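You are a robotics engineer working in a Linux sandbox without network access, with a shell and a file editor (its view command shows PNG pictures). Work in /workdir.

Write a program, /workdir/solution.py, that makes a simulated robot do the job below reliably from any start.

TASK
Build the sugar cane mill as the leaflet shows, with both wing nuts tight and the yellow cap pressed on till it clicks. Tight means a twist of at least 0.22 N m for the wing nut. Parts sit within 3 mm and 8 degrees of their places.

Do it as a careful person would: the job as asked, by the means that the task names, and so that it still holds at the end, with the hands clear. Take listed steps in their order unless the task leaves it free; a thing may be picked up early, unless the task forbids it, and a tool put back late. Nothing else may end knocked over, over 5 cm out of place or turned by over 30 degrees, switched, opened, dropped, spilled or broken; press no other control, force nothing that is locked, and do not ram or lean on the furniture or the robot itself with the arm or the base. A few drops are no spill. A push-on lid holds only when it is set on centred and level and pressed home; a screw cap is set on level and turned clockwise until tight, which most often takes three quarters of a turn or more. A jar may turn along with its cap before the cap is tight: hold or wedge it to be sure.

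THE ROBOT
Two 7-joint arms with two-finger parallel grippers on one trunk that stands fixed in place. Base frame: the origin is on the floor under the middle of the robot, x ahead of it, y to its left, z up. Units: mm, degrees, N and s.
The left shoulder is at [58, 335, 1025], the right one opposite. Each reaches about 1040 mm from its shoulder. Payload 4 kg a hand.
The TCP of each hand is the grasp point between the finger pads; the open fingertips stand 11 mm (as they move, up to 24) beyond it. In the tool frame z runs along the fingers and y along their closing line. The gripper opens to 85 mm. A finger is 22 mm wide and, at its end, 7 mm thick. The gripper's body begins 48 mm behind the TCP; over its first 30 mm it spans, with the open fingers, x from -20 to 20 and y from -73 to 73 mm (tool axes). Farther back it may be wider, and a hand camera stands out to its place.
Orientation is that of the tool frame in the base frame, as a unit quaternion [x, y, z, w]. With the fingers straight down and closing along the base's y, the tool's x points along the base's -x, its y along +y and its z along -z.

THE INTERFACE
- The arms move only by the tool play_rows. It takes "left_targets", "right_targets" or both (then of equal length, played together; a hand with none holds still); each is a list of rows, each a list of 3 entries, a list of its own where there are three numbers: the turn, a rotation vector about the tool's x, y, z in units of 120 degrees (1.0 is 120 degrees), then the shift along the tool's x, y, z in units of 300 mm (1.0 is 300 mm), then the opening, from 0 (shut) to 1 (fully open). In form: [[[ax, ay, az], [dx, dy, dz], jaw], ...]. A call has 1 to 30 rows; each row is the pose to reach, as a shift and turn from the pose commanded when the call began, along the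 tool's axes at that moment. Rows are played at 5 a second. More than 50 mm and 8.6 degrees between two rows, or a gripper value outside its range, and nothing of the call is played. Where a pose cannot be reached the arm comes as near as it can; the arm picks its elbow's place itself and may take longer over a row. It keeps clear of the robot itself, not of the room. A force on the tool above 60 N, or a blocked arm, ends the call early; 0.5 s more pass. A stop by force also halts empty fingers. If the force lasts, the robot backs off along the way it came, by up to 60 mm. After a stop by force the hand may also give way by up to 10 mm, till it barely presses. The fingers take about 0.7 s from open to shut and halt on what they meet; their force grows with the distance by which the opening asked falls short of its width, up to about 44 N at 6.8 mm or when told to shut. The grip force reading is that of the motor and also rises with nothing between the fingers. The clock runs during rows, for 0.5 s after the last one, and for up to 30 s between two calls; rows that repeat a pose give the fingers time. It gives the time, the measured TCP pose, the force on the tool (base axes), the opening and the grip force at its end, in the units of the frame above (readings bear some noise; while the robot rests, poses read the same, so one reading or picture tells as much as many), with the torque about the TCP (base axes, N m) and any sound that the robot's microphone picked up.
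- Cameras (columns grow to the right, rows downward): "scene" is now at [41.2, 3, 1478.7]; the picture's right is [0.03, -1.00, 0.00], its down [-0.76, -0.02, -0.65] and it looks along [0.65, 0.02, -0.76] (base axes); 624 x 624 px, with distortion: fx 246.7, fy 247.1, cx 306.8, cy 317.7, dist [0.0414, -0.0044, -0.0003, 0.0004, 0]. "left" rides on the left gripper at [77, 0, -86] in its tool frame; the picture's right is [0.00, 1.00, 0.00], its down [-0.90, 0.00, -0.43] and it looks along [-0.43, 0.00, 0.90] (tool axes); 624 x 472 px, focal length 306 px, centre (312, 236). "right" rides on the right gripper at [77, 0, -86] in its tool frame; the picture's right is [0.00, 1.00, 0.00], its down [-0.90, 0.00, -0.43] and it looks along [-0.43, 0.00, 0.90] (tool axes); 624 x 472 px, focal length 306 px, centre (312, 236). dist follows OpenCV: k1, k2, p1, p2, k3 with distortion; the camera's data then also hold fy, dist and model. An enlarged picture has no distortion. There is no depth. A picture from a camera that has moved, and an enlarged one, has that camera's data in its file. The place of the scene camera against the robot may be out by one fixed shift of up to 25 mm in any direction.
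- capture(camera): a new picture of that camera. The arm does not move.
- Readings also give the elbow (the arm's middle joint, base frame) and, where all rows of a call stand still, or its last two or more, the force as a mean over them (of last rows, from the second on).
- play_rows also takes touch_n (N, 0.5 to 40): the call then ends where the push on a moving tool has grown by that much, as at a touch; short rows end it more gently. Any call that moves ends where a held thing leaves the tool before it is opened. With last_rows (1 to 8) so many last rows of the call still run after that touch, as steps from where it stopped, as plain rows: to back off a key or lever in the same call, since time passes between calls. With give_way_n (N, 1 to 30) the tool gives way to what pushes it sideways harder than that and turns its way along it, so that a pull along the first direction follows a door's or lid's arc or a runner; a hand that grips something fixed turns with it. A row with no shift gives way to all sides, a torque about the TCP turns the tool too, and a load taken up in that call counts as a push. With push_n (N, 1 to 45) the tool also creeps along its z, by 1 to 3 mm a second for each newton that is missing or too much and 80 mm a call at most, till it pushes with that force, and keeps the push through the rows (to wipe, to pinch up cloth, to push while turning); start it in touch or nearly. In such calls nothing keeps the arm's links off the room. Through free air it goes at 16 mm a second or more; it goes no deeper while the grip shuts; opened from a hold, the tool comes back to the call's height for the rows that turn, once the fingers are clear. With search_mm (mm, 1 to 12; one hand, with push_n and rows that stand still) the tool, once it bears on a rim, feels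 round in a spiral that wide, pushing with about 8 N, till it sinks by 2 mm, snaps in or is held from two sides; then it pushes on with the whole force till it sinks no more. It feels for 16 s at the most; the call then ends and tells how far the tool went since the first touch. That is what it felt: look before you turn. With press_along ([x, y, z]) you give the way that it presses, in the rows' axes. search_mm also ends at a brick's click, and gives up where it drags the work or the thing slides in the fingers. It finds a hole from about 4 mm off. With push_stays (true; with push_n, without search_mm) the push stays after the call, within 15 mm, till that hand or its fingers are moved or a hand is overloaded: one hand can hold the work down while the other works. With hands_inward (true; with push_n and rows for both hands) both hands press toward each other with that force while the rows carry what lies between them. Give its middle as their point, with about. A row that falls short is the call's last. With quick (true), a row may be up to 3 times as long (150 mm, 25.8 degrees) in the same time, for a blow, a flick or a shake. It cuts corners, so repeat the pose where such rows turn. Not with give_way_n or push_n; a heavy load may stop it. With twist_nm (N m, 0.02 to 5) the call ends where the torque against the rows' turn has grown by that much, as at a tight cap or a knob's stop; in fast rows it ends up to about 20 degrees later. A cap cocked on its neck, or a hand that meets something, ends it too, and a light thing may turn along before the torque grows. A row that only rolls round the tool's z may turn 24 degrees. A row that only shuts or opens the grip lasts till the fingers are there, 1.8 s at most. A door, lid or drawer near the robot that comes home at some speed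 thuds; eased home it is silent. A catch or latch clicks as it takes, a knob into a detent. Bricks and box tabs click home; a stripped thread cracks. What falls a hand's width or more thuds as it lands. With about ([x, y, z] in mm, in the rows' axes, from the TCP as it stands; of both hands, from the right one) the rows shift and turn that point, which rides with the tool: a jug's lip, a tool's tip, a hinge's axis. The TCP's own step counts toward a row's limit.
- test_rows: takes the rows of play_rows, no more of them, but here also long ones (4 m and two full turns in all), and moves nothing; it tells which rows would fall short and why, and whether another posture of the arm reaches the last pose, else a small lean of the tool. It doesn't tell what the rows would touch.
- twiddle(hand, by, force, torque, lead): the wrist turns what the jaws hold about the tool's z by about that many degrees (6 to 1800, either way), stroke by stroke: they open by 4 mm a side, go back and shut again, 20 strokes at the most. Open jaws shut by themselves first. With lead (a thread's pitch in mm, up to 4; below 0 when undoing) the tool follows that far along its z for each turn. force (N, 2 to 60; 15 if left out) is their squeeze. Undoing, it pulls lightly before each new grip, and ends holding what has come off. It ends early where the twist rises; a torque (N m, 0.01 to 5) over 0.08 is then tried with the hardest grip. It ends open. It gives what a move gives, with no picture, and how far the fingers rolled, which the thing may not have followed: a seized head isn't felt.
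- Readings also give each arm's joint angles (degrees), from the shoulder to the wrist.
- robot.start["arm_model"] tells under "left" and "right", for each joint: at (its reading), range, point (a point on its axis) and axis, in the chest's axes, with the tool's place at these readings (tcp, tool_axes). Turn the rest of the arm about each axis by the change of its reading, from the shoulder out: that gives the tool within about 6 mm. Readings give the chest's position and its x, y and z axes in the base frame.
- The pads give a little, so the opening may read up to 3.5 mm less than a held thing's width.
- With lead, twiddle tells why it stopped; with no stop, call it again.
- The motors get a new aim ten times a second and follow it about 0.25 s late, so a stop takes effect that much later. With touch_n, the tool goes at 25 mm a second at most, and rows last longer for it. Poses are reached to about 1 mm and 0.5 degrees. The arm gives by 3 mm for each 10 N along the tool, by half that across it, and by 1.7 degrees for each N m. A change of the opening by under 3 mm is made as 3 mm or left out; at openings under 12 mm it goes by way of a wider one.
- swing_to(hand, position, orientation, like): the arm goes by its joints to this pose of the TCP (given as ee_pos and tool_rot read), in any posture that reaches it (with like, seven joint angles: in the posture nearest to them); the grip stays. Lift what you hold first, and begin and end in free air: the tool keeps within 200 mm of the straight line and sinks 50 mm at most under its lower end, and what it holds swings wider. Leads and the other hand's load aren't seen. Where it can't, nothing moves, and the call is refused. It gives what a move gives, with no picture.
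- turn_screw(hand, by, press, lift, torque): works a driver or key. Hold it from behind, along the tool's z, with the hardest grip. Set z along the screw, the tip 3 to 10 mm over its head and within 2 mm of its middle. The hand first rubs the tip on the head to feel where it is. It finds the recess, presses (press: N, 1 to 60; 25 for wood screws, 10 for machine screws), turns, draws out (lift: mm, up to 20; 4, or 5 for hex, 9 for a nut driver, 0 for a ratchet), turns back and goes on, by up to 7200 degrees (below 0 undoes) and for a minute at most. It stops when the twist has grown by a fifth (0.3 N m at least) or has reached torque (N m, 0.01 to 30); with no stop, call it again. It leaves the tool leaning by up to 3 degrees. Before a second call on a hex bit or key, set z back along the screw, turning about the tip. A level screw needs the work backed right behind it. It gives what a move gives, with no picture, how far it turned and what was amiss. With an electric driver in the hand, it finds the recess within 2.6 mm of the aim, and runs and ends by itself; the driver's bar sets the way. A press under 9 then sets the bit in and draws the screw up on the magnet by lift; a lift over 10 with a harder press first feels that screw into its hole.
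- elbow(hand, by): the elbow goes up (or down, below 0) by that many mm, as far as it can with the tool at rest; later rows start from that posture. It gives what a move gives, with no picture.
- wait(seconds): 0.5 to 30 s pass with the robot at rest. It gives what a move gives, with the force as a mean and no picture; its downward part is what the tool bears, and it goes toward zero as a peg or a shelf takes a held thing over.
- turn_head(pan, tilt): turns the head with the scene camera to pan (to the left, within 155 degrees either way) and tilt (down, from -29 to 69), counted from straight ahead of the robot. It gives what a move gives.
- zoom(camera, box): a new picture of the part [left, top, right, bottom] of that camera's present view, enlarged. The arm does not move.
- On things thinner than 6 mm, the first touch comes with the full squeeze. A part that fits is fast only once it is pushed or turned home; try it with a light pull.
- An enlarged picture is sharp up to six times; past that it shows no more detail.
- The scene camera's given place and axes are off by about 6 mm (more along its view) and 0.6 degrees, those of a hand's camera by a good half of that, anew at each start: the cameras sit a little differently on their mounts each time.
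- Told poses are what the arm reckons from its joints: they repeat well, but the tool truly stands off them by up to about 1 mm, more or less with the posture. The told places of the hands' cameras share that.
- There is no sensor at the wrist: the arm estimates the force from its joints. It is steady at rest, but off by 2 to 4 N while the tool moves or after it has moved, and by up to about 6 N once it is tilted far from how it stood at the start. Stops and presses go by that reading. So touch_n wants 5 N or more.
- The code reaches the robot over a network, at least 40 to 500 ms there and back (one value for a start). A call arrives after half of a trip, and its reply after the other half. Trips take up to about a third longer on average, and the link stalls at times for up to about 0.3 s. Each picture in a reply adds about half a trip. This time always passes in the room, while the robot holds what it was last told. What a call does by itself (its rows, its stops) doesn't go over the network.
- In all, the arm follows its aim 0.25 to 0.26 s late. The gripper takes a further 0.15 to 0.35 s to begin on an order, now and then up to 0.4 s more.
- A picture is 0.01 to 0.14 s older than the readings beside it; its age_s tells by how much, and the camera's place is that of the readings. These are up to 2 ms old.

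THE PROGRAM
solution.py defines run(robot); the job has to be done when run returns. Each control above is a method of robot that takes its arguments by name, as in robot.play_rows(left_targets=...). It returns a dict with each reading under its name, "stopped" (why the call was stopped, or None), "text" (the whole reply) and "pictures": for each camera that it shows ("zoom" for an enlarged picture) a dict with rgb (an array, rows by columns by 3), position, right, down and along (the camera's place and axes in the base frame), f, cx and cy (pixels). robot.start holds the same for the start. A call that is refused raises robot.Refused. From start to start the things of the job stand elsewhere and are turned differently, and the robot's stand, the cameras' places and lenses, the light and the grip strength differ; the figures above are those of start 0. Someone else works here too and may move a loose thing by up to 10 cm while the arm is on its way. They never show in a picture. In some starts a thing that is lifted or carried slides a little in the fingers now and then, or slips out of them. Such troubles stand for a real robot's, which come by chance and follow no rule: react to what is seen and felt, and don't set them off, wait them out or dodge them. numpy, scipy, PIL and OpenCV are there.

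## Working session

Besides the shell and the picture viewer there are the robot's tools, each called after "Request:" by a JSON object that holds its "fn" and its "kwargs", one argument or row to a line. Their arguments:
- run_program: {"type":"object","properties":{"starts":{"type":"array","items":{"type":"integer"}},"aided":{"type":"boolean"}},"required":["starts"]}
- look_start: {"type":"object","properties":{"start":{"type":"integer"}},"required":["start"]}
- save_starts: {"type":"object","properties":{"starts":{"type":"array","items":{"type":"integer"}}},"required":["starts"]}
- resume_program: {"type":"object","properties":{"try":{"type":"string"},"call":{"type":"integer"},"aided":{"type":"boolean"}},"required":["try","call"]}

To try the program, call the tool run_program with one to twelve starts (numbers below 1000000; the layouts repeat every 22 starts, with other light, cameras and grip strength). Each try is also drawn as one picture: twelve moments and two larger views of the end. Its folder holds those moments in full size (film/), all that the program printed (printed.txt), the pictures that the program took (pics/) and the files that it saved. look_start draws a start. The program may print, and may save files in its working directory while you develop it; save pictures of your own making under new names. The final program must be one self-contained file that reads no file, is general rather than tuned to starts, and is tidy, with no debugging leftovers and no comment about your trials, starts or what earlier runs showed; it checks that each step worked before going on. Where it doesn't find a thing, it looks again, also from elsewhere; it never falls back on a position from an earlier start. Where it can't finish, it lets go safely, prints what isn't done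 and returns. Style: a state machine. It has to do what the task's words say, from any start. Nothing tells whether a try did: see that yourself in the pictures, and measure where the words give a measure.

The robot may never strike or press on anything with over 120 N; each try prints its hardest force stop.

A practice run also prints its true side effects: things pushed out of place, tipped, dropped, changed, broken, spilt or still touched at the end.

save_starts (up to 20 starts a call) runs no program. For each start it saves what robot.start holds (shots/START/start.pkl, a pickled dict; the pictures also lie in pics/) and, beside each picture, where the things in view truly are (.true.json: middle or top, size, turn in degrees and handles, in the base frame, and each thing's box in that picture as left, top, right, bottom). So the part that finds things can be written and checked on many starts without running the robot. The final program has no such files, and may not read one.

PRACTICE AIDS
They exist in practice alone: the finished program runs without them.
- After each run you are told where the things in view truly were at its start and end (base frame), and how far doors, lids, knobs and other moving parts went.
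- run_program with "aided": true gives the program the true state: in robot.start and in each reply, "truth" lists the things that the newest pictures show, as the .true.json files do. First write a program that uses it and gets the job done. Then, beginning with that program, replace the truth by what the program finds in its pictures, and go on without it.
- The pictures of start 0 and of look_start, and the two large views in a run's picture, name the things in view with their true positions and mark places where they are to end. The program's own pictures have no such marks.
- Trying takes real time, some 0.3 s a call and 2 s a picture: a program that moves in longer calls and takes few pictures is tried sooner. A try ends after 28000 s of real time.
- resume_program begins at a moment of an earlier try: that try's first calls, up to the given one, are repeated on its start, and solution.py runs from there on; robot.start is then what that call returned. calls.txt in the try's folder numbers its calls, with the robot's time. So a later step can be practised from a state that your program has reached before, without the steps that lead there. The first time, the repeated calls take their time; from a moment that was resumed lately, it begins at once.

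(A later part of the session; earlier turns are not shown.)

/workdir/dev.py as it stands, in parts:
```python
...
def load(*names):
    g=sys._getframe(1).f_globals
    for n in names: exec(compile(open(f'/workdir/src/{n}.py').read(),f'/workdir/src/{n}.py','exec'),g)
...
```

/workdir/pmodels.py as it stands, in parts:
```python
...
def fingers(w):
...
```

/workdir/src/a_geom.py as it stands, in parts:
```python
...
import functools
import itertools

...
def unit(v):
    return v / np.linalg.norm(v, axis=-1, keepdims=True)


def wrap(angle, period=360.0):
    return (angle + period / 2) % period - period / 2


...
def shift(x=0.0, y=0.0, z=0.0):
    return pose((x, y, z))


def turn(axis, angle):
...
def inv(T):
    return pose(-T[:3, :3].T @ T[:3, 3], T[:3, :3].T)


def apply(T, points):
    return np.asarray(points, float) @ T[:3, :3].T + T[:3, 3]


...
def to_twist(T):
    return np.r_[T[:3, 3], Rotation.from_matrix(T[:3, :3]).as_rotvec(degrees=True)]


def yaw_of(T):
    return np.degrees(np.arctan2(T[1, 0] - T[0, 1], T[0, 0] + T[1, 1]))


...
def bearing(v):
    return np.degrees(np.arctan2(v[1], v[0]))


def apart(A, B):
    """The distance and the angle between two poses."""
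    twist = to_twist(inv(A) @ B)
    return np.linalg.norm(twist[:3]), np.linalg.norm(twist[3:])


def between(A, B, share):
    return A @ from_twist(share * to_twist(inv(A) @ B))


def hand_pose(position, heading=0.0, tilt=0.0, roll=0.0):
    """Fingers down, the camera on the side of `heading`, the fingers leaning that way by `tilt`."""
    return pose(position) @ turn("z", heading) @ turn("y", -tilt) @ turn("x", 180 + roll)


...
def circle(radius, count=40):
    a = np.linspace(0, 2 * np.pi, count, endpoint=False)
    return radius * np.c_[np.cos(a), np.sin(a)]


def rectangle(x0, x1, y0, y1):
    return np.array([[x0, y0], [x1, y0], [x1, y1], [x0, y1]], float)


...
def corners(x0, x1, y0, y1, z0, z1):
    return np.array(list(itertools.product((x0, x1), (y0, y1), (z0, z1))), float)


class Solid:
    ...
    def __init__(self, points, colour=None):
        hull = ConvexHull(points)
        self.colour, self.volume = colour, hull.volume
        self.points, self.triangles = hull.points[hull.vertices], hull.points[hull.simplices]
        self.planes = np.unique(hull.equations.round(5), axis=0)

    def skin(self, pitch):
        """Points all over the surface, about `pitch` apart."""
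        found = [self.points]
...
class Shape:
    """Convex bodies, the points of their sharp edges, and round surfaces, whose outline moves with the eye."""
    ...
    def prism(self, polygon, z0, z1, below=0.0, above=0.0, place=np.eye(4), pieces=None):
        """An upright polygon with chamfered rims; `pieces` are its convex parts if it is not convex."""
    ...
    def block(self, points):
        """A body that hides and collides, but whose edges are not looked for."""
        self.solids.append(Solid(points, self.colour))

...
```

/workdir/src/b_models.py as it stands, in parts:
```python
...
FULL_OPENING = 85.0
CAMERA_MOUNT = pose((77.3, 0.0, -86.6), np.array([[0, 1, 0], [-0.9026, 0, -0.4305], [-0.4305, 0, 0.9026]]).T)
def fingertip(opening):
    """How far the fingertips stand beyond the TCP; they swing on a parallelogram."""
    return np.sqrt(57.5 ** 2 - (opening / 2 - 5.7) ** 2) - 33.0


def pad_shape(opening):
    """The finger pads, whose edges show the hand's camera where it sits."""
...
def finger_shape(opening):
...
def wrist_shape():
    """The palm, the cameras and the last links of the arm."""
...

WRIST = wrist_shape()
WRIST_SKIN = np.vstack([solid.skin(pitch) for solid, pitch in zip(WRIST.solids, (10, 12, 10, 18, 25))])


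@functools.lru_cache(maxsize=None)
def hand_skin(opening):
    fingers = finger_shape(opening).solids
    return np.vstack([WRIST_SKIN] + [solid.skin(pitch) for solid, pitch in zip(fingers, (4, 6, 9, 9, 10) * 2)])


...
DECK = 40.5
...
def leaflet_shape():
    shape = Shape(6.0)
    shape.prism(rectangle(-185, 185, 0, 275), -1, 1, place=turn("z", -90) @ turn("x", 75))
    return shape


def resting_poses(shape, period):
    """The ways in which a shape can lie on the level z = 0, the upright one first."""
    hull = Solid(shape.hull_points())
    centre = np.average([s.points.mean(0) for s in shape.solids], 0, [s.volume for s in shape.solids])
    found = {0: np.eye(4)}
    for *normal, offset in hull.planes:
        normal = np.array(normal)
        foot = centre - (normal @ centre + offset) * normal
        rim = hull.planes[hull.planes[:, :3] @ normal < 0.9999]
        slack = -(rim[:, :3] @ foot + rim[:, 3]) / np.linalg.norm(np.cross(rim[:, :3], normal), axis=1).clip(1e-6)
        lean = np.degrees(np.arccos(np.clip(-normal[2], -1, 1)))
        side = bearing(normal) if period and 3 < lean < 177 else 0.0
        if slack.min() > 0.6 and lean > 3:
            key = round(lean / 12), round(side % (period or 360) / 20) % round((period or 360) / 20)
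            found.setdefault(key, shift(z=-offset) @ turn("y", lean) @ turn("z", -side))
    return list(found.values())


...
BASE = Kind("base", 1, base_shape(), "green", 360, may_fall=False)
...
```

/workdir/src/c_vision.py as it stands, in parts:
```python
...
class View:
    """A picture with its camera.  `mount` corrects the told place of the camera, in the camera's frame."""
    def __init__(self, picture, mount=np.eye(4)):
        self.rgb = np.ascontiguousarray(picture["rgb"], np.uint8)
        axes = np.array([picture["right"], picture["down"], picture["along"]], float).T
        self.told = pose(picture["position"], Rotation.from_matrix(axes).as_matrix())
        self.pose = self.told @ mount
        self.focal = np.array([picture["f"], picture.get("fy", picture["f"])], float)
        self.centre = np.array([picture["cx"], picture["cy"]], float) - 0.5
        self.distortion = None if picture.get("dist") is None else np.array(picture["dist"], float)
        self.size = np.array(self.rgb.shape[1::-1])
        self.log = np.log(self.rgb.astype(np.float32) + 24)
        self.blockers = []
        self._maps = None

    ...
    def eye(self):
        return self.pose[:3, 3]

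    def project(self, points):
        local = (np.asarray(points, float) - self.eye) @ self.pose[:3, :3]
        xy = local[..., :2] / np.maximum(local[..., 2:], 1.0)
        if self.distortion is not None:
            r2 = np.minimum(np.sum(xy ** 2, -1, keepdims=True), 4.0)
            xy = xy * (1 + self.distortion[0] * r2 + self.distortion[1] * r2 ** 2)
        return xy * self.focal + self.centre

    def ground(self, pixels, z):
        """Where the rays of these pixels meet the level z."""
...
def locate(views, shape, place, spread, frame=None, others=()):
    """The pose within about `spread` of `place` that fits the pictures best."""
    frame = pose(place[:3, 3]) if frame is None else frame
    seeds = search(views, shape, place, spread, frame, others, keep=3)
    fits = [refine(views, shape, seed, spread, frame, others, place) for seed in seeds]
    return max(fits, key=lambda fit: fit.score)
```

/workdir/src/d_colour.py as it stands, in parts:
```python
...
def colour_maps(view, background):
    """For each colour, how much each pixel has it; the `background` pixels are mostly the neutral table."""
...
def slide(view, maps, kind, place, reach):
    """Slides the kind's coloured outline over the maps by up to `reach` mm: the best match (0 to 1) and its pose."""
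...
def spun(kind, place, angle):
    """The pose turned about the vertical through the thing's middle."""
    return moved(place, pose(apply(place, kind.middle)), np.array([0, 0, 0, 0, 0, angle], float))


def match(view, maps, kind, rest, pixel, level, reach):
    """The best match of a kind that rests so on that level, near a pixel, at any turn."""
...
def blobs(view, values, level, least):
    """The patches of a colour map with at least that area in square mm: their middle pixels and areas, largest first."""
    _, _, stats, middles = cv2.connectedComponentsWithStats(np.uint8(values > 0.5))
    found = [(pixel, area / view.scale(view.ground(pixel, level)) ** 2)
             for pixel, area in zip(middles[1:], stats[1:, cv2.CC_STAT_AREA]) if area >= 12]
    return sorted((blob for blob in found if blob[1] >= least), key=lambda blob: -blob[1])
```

```bash
cd /workdir; python3 - <<'EOF'
s=open('src/a_geom.py').read()
s=s.replace('''        self.planes = np.unique(hull.equations.round(5), axis=0)
''','''        self.planes = np.unique(hull.equations.round(5), axis=0)
        shares = np.abs(np.linalg.det(self.triangles - self.points[0]))
        self.centre = np.average((self.triangles.sum(1) + self.points[0]) / 4, 0, shares)
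''')
open('src/a_geom.py','w').write(s)
s=open('src/b_models.py').read()
s=s.replace("centre = np.average([s.points.mean(0) for s in shape.solids], 0, [s.volume for s in shape.solids])","centre = np.average([solid.centre for solid in shape.solids], 0, [solid.volume for solid in shape.solids])")
s=s.replace("if slack.min() > 0.6 and lean > 3:","if slack.min() > 0.04 * np.linalg.norm(centre - foot) + 0.02 * np.linalg.norm(centre - foot) * (period > 0) and lean > 3:")
s=s.replace("if slack.min() > 0.04 * np.linalg.norm(centre - foot) + 0.02 * np.linalg.norm(centre - foot) * (period > 0) and lean > 3:","if slack.min() > (0.06 if period else 0.04) * np.linalg.norm(centre - foot) and lean > 3:")
s=s.replace('''    shape.prism(rectangle(-185, 185, 0, 275), -1, 1, place=turn("z", -90) @ turn("x", 75))''','''    shape.prism(rectangle(-185, 185, 0, 275), -1, 1, place=turn("z", -90) @ turn("x", 75),
                pieces=[rectangle(-185, 185, 275 * k / 8, 275 * (k + 1) / 8) for k in range(8)])''')
open('src/b_models.py','w').write(s)
EOF
cat > src/e_motion.py <<'EOF'


# ------------------------------------------------------------------ arms and cameras

UPPER_ARM, FOREARM, WRIST_TO_TCP = 420.8, 314.3, 309.5


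class Trouble(Exception):
    """A step did not work."""


class Dropped(Trouble):
    """The held part has left the fingers."""


def eased(a, b, step):
    """Rows from pose a to pose b that speed up to `step` mm a row and slow down again."""
    distance, angle = apart(a, b)
    length = max(distance, 6.0 * angle)
    for count in itertools.count(1):
        strides = np.minimum(step, 9.0 * np.minimum(np.arange(count) + 1, count - np.arange(count)))
        if strides.sum() >= length:
            return [between(a, b, share) for share in np.cumsum(strides) / strides.sum()]


def zoom_box(view, points):
    """The box, in the picture's proportions, that holds these points."""
    pixels = np.clip(view.project(points), 0, view.size)
    share = np.clip(np.max(np.ptp(pixels, axis=0) / view.size), 1 / 6, 1)
    low = np.clip((pixels.min(0) + pixels.max(0) - share * view.size) / 2, 0, (1 - share) * view.size)
    return [float(edge) for edge in np.r_[low, low + share * view.size].round(2)]


class Arm:
    """One arm with its gripper and camera.  `readings` is the newest reply, shared by both arms."""

    def __init__(self, robot, side, readings):
        self.robot, self.side, self.readings = robot, side, readings
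        self.sign = 1 if side == "left" else -1
        self.shoulder = np.array(readings["chest position"]) + [60.0, 329.3 * self.sign, 0.0]
        self.frame = View(readings["pictures"][side])
        self.mount = np.eye(4)
        self.asked = FULL_OPENING
        self.parked = False

    def read(self, name):
        return np.array(self.readings[f"{self.side}_{name}"], float)

    @property
    def pose(self):
        return pose(self.read("ee_pos"), Rotation.from_quat(self.read("tool_rot")).as_matrix())

    @property
    def opening(self):
        return float(self.read("grip_width"))

    def call(self, name, **arguments):
        try:
            reply = getattr(self.robot, name)(**arguments)
        except self.robot.Refused as refusal:
            raise Trouble(f"{name} was refused: {refusal}") from None
        self.readings.update(reply)
        return reply

    # Kinematics, with the elbow as high as it goes.

    def posture(self, tool):
        """The seven joint angles for a tool pose, and the distance from shoulder to wrist."""
        x, y, z = tool[:3, 3] - WRIST_TO_TCP * tool[:3, 2] - self.shoulder
        span = math.hypot(x, y, z)
        bend = math.acos(min(1, max(-1, (span ** 2 - UPPER_ARM ** 2 - FOREARM ** 2) / (2 * UPPER_ARM * FOREARM))))
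        lift = math.acos(z / span) - math.atan2(FOREARM * math.sin(bend), UPPER_ARM + FOREARM * math.cos(bend))
        pan, lift, bend = math.degrees(math.atan2(y, x)), math.degrees(lift), math.degrees(bend)
        m = (turn("z", pan) @ turn("y", lift + bend))[:3, :3].T @ tool[:3, :3]
        twist, flex, roll = np.degrees([math.atan2(m[1, 2], m[0, 2]), math.acos(min(1, max(-1, m[2, 2]))),
                                        math.atan2(-m[2, 1], m[2, 0])])
        return np.array([-self.sign * pan, lift, 0, bend, self.sign * twist, flex, self.sign * roll]), span

    def strain(self, tool):
        """How awkward a tool pose is: 0 when easy, infinite when out of reach."""
        joints, span = self.posture(tool)
        twist, flex, roll = np.abs(joints[4:])
        if not (275 < span < 729 and 9 < flex < 112 and twist < 110 and roll < 165 and joints[1] > -35):
            return np.inf
        return ((max(span - 675, 0) / 28) ** 2 + (max(350 - span, 0) / 50) ** 2 + (max(30 - flex, 0) / 14) ** 2
                + (max(flex - 95, 0) / 12) ** 2 + (twist / 80) ** 2 + (roll / 125) ** 4)

    def heading(self, tool):
        """The tool's turn about the vertical, counted so that the wrist need not pass its stop."""
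        outward = bearing(tool[:3, 3] - self.shoulder)
        return outward + wrap(yaw_of(tool @ turn("x", 180)) - outward)

    def blend(self, a, b, share):
        """A pose on the way from a to b."""
        first, last = self.heading(a), self.heading(b)
        lean = between(turn("z", -first) @ a, turn("z", -last) @ b, share)
        spin = turn("z", first + share * (last - first))
        return pose(a[:3, 3] + share * (b[:3, 3] - a[:3, 3]), (spin @ lean)[:3, :3])

    # Moves.

    def play(self, poses, opening=None, **options):
        """Plays these tool poses as rows.  Gives the last reply."""
        self.parked = False
        self.asked = self.asked if opening is None else float(np.clip(opening, 0, FULL_OPENING))
        for first in range(0, len(poses), 30):
            back = inv(self.pose)
            twists = [to_twist(back @ tool) for tool in poses[first:first + 30]]
            rows = [[(t[3:] / 120).tolist(), (t[:3] / 300).tolist(), self.asked / FULL_OPENING] for t in twists]
            reply = self.call("play_rows", **{f"{self.side}_targets": rows}, **options)
            if "left the tool" in (reply["stopped"] or ""):
                raise Dropped(reply["stopped"])
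            if reply["stopped"]:
                break
        return reply

    def run(self, poses, opening=None):
        """Plays rows through free air."""
        reply = self.play(poses, opening)
        if reply["stopped"] or apart(self.pose, poses[-1])[0] > 15:
            raise Trouble(f"the {self.side} arm did not get there: {reply['stopped']}")

    def glide(self, *goals, opening=None, step=36.0):
        stops = (self.pose,) + goals
        self.run([row for a, b in zip(stops, stops[1:]) for row in eased(a, b, step)], opening)

    def feel(self, goal, force, step=4.0):
        """Moves slowly until the push on the tool has grown by that force; tells whether it did."""
        start = self.pose
        distance, angle = apart(start, goal)
        count = int(max(distance / step, angle / 3)) + 1
        return bool(self.play([between(start, goal, (k + 1) / count) for k in range(count)], touch_n=force)["stopped"])

    def jaws(self, opening):
        self.play([self.pose], opening)

    def swing(self, tool):
        self.call("swing_to", hand=self.side, position=tool[:3, 3].tolist(), like=self.posture(tool)[0].tolist(),
                  orientation=Rotation.from_matrix(tool[:3, :3]).as_quat().tolist())

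    def raise_elbow(self):
        """Brings the elbow back up, and so away from the wall and the other arm."""
        highest = self.shoulder[2] + UPPER_ARM * np.cos(np.radians(self.posture(self.pose)[0][1]))
        sag = highest - self.read("elbow")[2]
        if sag > 16:
            self.call("elbow", hand=self.side, by=float(sag))

    # The hand's camera.

    def bodies(self):
        """What this arm hides from other cameras."""
        tool, links = self.pose, Shape(1.0)
        joints = self.shoulder, self.read("elbow"), apply(tool, [0, 0, -WRIST_TO_TCP])
        for a, b in zip(joints, joints[1:]):
            links.block(np.vstack([end + corners(-55, 55, -55, 55, -55, 55) for end in (a, b)]))
        return [(links, np.eye(4)), (WRIST, tool), (finger_shape(round(self.opening)), tool)]

    def look(self, points=None):
        """A picture of the whole view, or enlarged round these points.  Its `tool` is the hand's pose in it."""
        if points is None:
            picture = self.call("capture", camera=self.side)["pictures"][self.side]
        else:
            self.frame.pose = self.pose @ CAMERA_MOUNT @ self.mount
            picture = self.call("zoom", camera=self.side, box=zoom_box(self.frame, points))["pictures"]["zoom"]
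        view = View(picture, self.mount)
        view.tool = view.told @ inv(CAMERA_MOUNT)
        view.blockers = [(finger_shape(round(self.opening)), view.tool), (PALM, view.tool)]
        return view

    def calibrate(self):
        """Finds from the finger pads how the camera sits on the hand."""
        for opening in (40.0, 55.0, 30.0):
            self.jaws(opening)
            half, tip = self.opening / 2 + 16, fingertip(self.opening)
            view = self.look(apply(self.pose, corners(-13, 13, -half, half, tip - 43, tip + 9)))
            view.pose, view.blockers = CAMERA_MOUNT, []
            fit = locate([view], pad_shape(self.opening), np.eye(4), [8, 8, 10, 0.8, 0.8, 0.8], CAMERA_MOUNT)
            if fit.score > 0.72:
                self.mount = inv(fit.pose @ CAMERA_MOUNT) @ CAMERA_MOUNT
                return
        raise Trouble(f"the {self.side} camera does not show its fingers clearly")


class Head:
    """The scene camera."""

    def __init__(self, arms, readings):
        self.arms, self.mount = arms, np.eye(4)
        self.frame = View(readings["pictures"]["scene"])

    def face(self, pan, tilt):
        self.arms[0].call("turn_head", pan=float(pan), tilt=float(tilt))
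        self.frame = self.look()

    def look(self, points=None):
        if points is None:
            picture = self.arms[0].call("capture", camera="scene")["pictures"]["scene"]
        else:
            self.frame.pose = self.frame.told @ self.mount
            picture = self.arms[0].call("zoom", camera="scene", box=zoom_box(self.frame, points))["pictures"]["zoom"]
        view = View(picture, self.mount)
        view.blockers = [body for arm in self.arms for body in arm.bodies()]
        return view


# ------------------------------------------------------------------ free space

BENCH = rectangle(-210, 430, -590, 550)
ROOM = (corners(-800, 700, -900, -592, 0, 3000), corners(440, 700, -900, 1100, 0, 3000),
        corners(-210, 440, 620, 1100, 0, 60), corners(130, 440, 700, 1100, 0, 280))


class Relief:
    """How high things stand at each spot round the mill: `near` with a slim margin round them, `wide` with an ample one."""

    CELL, CORNER, SIZE = 2.0, np.array([-800.0, -900.0]), np.array([750, 1000])

    def __init__(self, mill, bodies):
        self.back = inv(mill)
        heights = np.full(self.SIZE[::-1], -DECK, np.float32)
        for points in sorted([apply(self.back, body) for body in bodies] + list(ROOM), key=lambda p: p[:, 2].max()):
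            outline = cv2.convexHull(np.int32(16 * (points[:, :2] - self.CORNER) / self.CELL))
            cv2.fillConvexPoly(heights, outline, float(points[:, 2].max()), shift=4)
        self.near, self.wide = (cv2.dilate(heights, cv2.getStructuringElement(cv2.MORPH_ELLIPSE, (size, size)))
                                for size in (5, 19))

    def rise(self, tool, skin, wide=False):
        """How far the skin, in the tool's frame, has to go up to be free; below 0 if it is free already."""
        points = apply(self.back @ tool, skin)
        column, row = np.clip(np.rint((points[:, :2] - self.CORNER) / self.CELL).astype(int), 0, self.SIZE - 1).T
        return float(np.max((self.wide if wide else self.near)[row, column] - points[:, 2]))


def route(arm, relief, skin, start, goal, headroom=18.0):
    """The stops of a way up, over what stands between, and down to the goal; None if the arm has no such way."""
    distance = np.linalg.norm((goal - start)[:2, 3])
    swing = max(abs(arm.heading(goal) - arm.heading(start)), apart(start, goal)[1])
    shares = np.linspace(0, 1, int(max(distance / 12, swing / 4)) + 2)
    tools = [arm.blend(start, goal, share) for share in shares]
    rises = np.array([max(relief.rise(tool, skin, wide=True) + headroom, 0) for tool in tools])
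    if rises.max() > 400:
        return None
    for i, j in itertools.combinations(range(len(shares)), 2):
        rises[i:j + 1] = np.maximum(rises[i:j + 1], np.linspace(rises[i], rises[j], j - i + 1))
    stops = [shift(z=rise) @ tool for tool, rise in zip(tools, rises)]
    return stops if all(np.isfinite(arm.strain(tool)) for tool in stops[1:]) else None


def paced(stops, step):
    """Rows along a chain of close stops, which speed up and slow down at its ends."""
    gaps = [max(distance, 6.0 * angle, 1e-6) for distance, angle in map(apart, stops, stops[1:])]
    marks = np.r_[0, np.cumsum(gaps)]
    rows = []
    for row in eased(np.eye(4), shift(marks[-1]), step):
        k = min(np.searchsorted(marks, row[0, 3], "right"), len(gaps)) - 1
        rows.append(between(stops[k], stops[k + 1], (row[0, 3] - marks[k]) / gaps[k]))
    return rows
EOF
sed -i 's/^import itertools$/import itertools\nimport math/' src/a_geom.py
python3 - <<'EOF'
s=open('/workdir/src/b_models.py').read()
s=s.replace('''WRIST = wrist_shape()
''','''WRIST = wrist_shape()
PALM = Shape(1.0)
PALM.solids = WRIST.solids[:1]
''')
open('/workdir/src/b_models.py','w').write(s)
s=open('/workdir/src/c_vision.py').read()
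s=s.replace("        self.blockers = []\n","        self.blockers, self.tool = [], None\n")
open('/workdir/src/c_vision.py','w').write(s)
EOF
python3 - <<'EOF'
import pickle
d=pickle.load(open('/workdir/shots/16/start.pkl','rb'))
for k,v in d.items():
    if k not in('pictures','text','arm_model'): print(k,v)
print({k:v for k,v in d['pictures']['scene'].items() if k!='rgb'})
EOF
```

```text
stopped None
time 0.0
left_ee_pos [408.0, 511.2, 1133.0]
left_tool_rot [0.001, 1.0, 0.0, 0.0]
left_wrist_force [0.0, 0.0, 0.0]
left_ft_torque [0.0, 0.0, 0.0]
left_grip_width 85.3
left_gripper_force 0.0
left_joint angles [-1.5, 11.3, 33.7, 79.4, -6.3, 91.2, -145.4]
left_elbow [146.0, 339.0, 1437.0]
right_ee_pos [375.4, 32.2, 1044.6]
right_tool_rot [-0.001, 1.0, 0.001, 0.001]
right_wrist_force [0.0, 0.0, 0.0]
right_ft_torque [0.0, 0.0, 0.0]
right_grip_width 85.3
right_gripper_force 0.1
right_joint angles [49.2, 23.8, 0.6, 76.3, -0.3, 79.7, 131.5]
right_elbow [175.1, -205.0, 1409.9]
chest position [-0.0, 0.1, 1024.7]
chest axes [[1.0, 0.0004, 0.0], [-0.0004, 1.0, 0.0], [0.0, 0.0, 1.0]]
head pan, tilt [41.6, 47.5]
{'position': array([  18.7,   66.4, 1482.6]), 'right': array([ 0.6643, -0.7475,  0.    ]), 'down': array([-0.5514, -0.49  , -0.6751]), 'along': array([ 0.5047,  0.4485, -0.7377]), 'f': 277.9, 'cx': 306.8, 'cy': 317.7, 'fy': 278.3, 'dist': array([ 0.0414, -0.0044, -0.0003,  0.0004,  0.    ]), 'model': 'radial', 'age_s': 0.035}
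```

```bash
cd /workdir; cat > src/x_collect.py <<'EOF'
import pickle
class Job:
    def __init__(s,robot):
        s.readings=dict(robot.start);s.arms=[Arm(robot,h,s.readings) for h in('left','right')];s.head=Head(s.arms,s.readings);s.saved=[]
    def find(s,v):
        g=v.ground(np.stack(np.meshgrid(np.arange(624),np.arange(624)),-1),740)
        near=(np.hypot(g[...,0],g[...,1])<1000)&(np.hypot(g[...,0],g[...,1])>400)&(g[...,0]>100)
        maps={c:m*near for c,m in colour_maps(v,near).items()}
        b=max([match(v,maps,BASE,np.eye(4),p,760,90) for p,a in blobs(v,maps['green'],760,4000)[:4]],key=lambda r:r[0])[1]
        if abs(wrap(yaw_of(b)-bearing(b[:3,3])))>90: b=slide(v,maps,BASE,spun(BASE,b,180),30)[1]
        return b
    def keep(s,tag,v):
        s.saved.append((tag,v.told,v.pose,v.tool,{k:x for k,x in s.readings.items() if k not in('pictures','text')}));pickle.dump((s.saved,s.mill,[a.mount for a in s.arms]),open('log.pkl','wb'))
    def travel(s,arm,goal):
        stops=route(arm,s.relief,hand_skin(85),arm.pose,goal)
        arm.run(eased(arm.pose,stops[0],36)+paced(stops,36)+eased(stops[-1],goal,36),85)
        print(arm.side,'at',goal[:3,3].round(),to_twist(inv(goal)@arm.pose).round(1),arm.read('joint angles').round(),arm.posture(goal)[0].round(),s.readings['time']);arm.raise_elbow()
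    def spot(s,target,dist,arms):
        c=[]
        for arm in arms:
            for h in(0,-30,30,-60,60):
                for t in(0,10,20,30,40,50):
                    R=hand_pose((0,0,0),yaw_of(s.mill)+h,t);cam=R@CAMERA_MOUNT;d=cam[:3,:3]@unit(np.array([0,-0.27,1]))
                    T=pose(target-dist*d-cam[:3,3])@R
                    if s.relief.rise(T,hand_skin(85),True)<-40: c.append((arm.strain(T)+(np.degrees(np.arccos(-d[2]))/15)**2+(h/40)**2,arm,T))
        return min(c,key=lambda x:x[0])[1:]
    def run(s):
        s.mill=s.find(s.head.frame)
        s.relief=Relief(s.mill,[apply(s.mill,corners(-210,430,-500,550,0,120)),apply(s.mill,corners(190,430,-350,350,0,240))])
        for arm in s.arms:
            c=[]
            for out in range(-40,60,10):
                T=hand_pose(arm.shoulder+apply(turn('z',out*arm.sign),[330,0,-20]),out*arm.sign)
                if all(s.relief.rise(shift(x,y)@T,hand_skin(85),True)<-30 for x,y in circle(45,8)): c.append((abs(out-40),T))
            arm.home=min(c,key=lambda x:x[0])[1];arm.swing(arm.home);print(arm.side,arm.home[:3,3],arm.read('joint angles').round(),s.readings['time'])
        for arm in s.arms:
            try: arm.calibrate();print(arm.side,to_twist(arm.mount).round(2))
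            except Trouble as e: print(e)
        s.head.face(bearing(s.mill[:3,3]),50);s.keep('scene',s.head.frame)
        s.keep('sbase',s.head.look(apply(s.mill,corners(-130,130,-200,200,-40,100))))
        s.keep('sleaf',s.head.look(apply(s.mill,corners(170,380,-330,330,-40,250))))
        for y in(-300,280): s.keep('stile',s.head.look(apply(s.mill,corners(-200,300,y-290,y+290,-40,-40))))
        for y in(280,0,-300):
            arm,T=s.spot(apply(s.mill,[45*(y!=0),y,-40*(y!=0)]),520 if y else 330,s.arms)
            for o in s.arms:
                if o is not arm and apart(o.pose,o.home)[0]>20: s.travel(o,o.home)
            s.travel(arm,T)
            s.keep('tile' if y else 'base',arm.look(apply(s.mill,corners(-210,300,y-290,y+290,-40,-40) if y else corners(-75,75,-135,135,0,106))))
def run(robot):
    np.set_printoptions(precision=2,suppress=True,linewidth=170)
    Job(robot).run()
EOF
cat src/a_geom.py src/b_models.py src/c_vision.py src/d_colour.py src/e_motion.py src/x_collect.py > solution.py; python3 -c "import solution"
```

```text
(no output)
```

Request:
{"fn": "run_program", "kwargs": {
  "starts": [16,6],
  "aided": true
}}

```text
start 16: the program ran to its end; ended at 32 s after 18 calls; force stops 0; side effects: none; picture: runs/007_start16/film.png
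truly, at the start (base frame, mm): brass bush middle [681.0, 579.0, 729.0], turned -47.0 degrees; short roller middle [421.0, 656.0, 782.0], turned -105.0 degrees; red gear wheel middle [895.0, 249.0, 731.0], turned 59.0 degrees; brass bush middle [649.0, 538.0, 729.0], turned 10.0 degrees; red gear wheel middle [747.0, 478.0, 731.0], turned 48.0 degrees; brass bush middle [743.0, 274.0, 729.0], turned -141.0 degrees; short roller middle [431.0, 843.0, 782.0], turned 41.0 degrees; red gear wheel middle [764.0, 130.0, 731.0], turned 105.0 degrees; cane guide middle [318.0, 533.0, 759.0], turned 41.0 degrees; top beam middle [460.0, 430.0, 728.0], turned -53.0 degrees; mill crank middle [594.0, 266.0, 755.0], turned -125.0 degrees; wing nut middle [371.0, 812.0, 730.0], turned 80.0 degrees; wing nut middle [481.0, 741.0, 730.0], turned -100.0 degrees; yellow shaft cap middle [917.0, 88.0, 728.0], turned -74.0 degrees; wooden roller holder middle [245.0, 616.0, 731.0], turned -49.0 degrees
truly, at the end (base frame, mm): brass bush middle [681.0, 579.0, 729.0], turned -47.0 degrees; short roller middle [421.0, 656.0, 782.0], turned -105.0 degrees; red gear wheel middle [895.0, 249.0, 731.0], turned 59.0 degrees; brass bush middle [649.0, 538.0, 729.0], turned 10.0 degrees; long drive roller middle [155.0, 786.0, 796.0], turned 67.0 degrees; red gear wheel middle [747.0, 478.0, 731.0], turned 48.0 degrees; brass bush middle [743.0, 274.0, 729.0], turned -141.0 degrees; short roller middle [431.0, 843.0, 782.0], turned 41.0 degrees; red gear wheel middle [764.0, 130.0, 731.0], turned 105.0 degrees; cane guide middle [318.0, 533.0, 759.0], turned 41.0 degrees; top beam middle [460.0, 430.0, 728.0], turned -53.0 degrees; mill crank middle [594.0, 266.0, 755.0], turned -125.0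 degrees; wing nut middle [371.0, 812.0, 730.0], turned 80.0 degrees; wing nut middle [481.0, 741.0, 730.0], turned -100.0 degrees; yellow shaft cap middle [917.0, 88.0, 728.0], turned -74.0 degrees
left [ 312.79  541.52 1004.7 ] [-37.   6.   4. 108.  -1.  66.   1.] 8.5
right [ 384.99 -271.9  1004.7 ] [ 11.   6.   1. 108.  -0.  66.   1.] 15.9
left [-1.1   0.59 -0.47 -0.19  0.    0.07]
right [-2.99  0.6   2.18  0.09 -0.05 -0.04]
left at [ 365.  703. 1141.] [ 0.6  0.3 -0.5 -0.1 -0.1  0.2] [-48.  16.   6.  71.  -3.  83.   9.] [-52.  16.   0.  71.  -1.  83.   7.] 24.9
left at [527. 471. 991.] [ 0.8  0.2  1.8  0.1 -0.   0.2] [-15.  21.  -2.  92.   7.  59. -34.] [-14.  21.   0.  92.   6.  59. -33.] 28.5
left at [ 686.  297. 1125.] [ 0.4 -0.6  0.   0.2 -0.1 -0.1] [  2.  31.  -9.  54.  13.  77. -24.] [  6.  30.   0.  54.   7.  76. -21.] 31.8

start 6: the program ran to its end; ended at 46 s after 19 calls; force stops 0; side effects: none; picture: runs/007_start6/film.png
truly, at the start (base frame, mm): brass bush middle [713.0, 136.0, 729.0], turned 139.0 degrees; short roller middle [710.0, -75.0, 782.0], turned 10.0 degrees; red gear wheel middle [605.0, -628.0, 731.0], turned 160.0 degrees; brass bush middle [560.0, -209.0, 729.0], turned 110.0 degrees; long drive roller middle [482.0, 207.0, 796.0], turned -87.0 degrees; red gear wheel middle [732.0, -765.0, 731.0], turned 67.0 degrees; brass bush middle [578.0, -472.0, 729.0], turned 51.0 degrees; short roller middle [553.0, -64.0, 782.0], turned -4.0 degrees; red gear wheel middle [507.0, -558.0, 731.0], turned -111.0 degrees; cane guide middle [583.0, 7.0, 759.0], turned -10.0 degrees; top beam middle [478.0, -344.0, 728.0], turned -93.0 degrees; mill crank middle [719.0, -332.0, 755.0], turned -52.0 degrees; wing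 nut middle [779.0, -54.0, 730.0], turned 41.0 degrees; wing nut middle [741.0, -194.0, 730.0], turned -42.0 degrees; wooden roller holder middle [601.0, 116.0, 731.0], turned -100.0 degrees
truly, at the end (base frame, mm): brass bush middle [713.0, 136.0, 729.0], turned 139.0 degrees; short roller middle [710.0, -75.0, 782.0], turned 10.0 degrees; red gear wheel middle [605.0, -628.0, 731.0], turned 160.0 degrees; brass bush middle [560.0, -209.0, 729.0], turned 110.0 degrees; long drive roller middle [482.0, 207.0, 796.0], turned -87.0 degrees; red gear wheel middle [732.0, -765.0, 731.0], turned 67.0 degrees; brass bush middle [578.0, -472.0, 729.0], turned 51.0 degrees; short roller middle [553.0, -64.0, 782.0], turned -4.0 degrees; red gear wheel middle [507.0, -558.0, 731.0], turned -111.0 degrees; cane guide middle [583.0, 7.0, 759.0], turned -10.0 degrees; top beam middle [478.0, -344.0, 728.0], turned -93.0 degrees; mill crank middle [719.0, -332.0, 755.0], turned -52.0 degrees; wing nut middle [779.0, -54.0, 730.0], turned 41.0 degrees; wing nut middle [741.0, -194.0, 730.0], turned -42.0 degrees; yellow shaft cap middle [868.0, -605.0, 728.0], turned 71.0 degrees; pan support middle [590.0, 620.0, 742.0], turned -94.0 degrees
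left [ 312.99  541.32 1004.9 ] [-35.   6.   5. 108.  -1.  66.   1.] 8.4
right [ 312.99 -541.52 1004.9 ] [-44.   6.  -5. 108.   1.  66.  -0.] 16.3
left [-1.85  3.33 -2.92  0.01 -0.13  0.33]
right [-0.67 -1.04  0.45  0.07  0.1  -0.23]
left at [ 530.   21. 1125.] [-0.3  0.5 -0.  -0.1  0.1  0.2] [ 21.  26. -33.  66.  30.  79. -53.] [ 40.  23.   0.  67.  13.  75. -42.] 31.1
left at [ 313.  541. 1005.] [-1.2 -1.  -0.6  0.  -0.1 -0.2] [-38.   6.   2. 108.  -0.  66.   0.] [-40.   6.   0. 108.  -0.  66.   0.] 36.8
right at [ 557. -259.  991.] [ 0.6  0.2 -0.4 -0.4  0.1  0.4] [ -4.  24. -20.  90.  12.  59. -18.] [  9.  22.   0.  90.   2.  58. -10.] 41.4
right at [ 605. -559. 1141.] [ 1.   1.1  2.7  0.3 -0.   0.1] [-31.  35. -15.  42.   5.  94.  20.] [-25.  34.   0.  42.  -4.  94.  25.] 45.7
```

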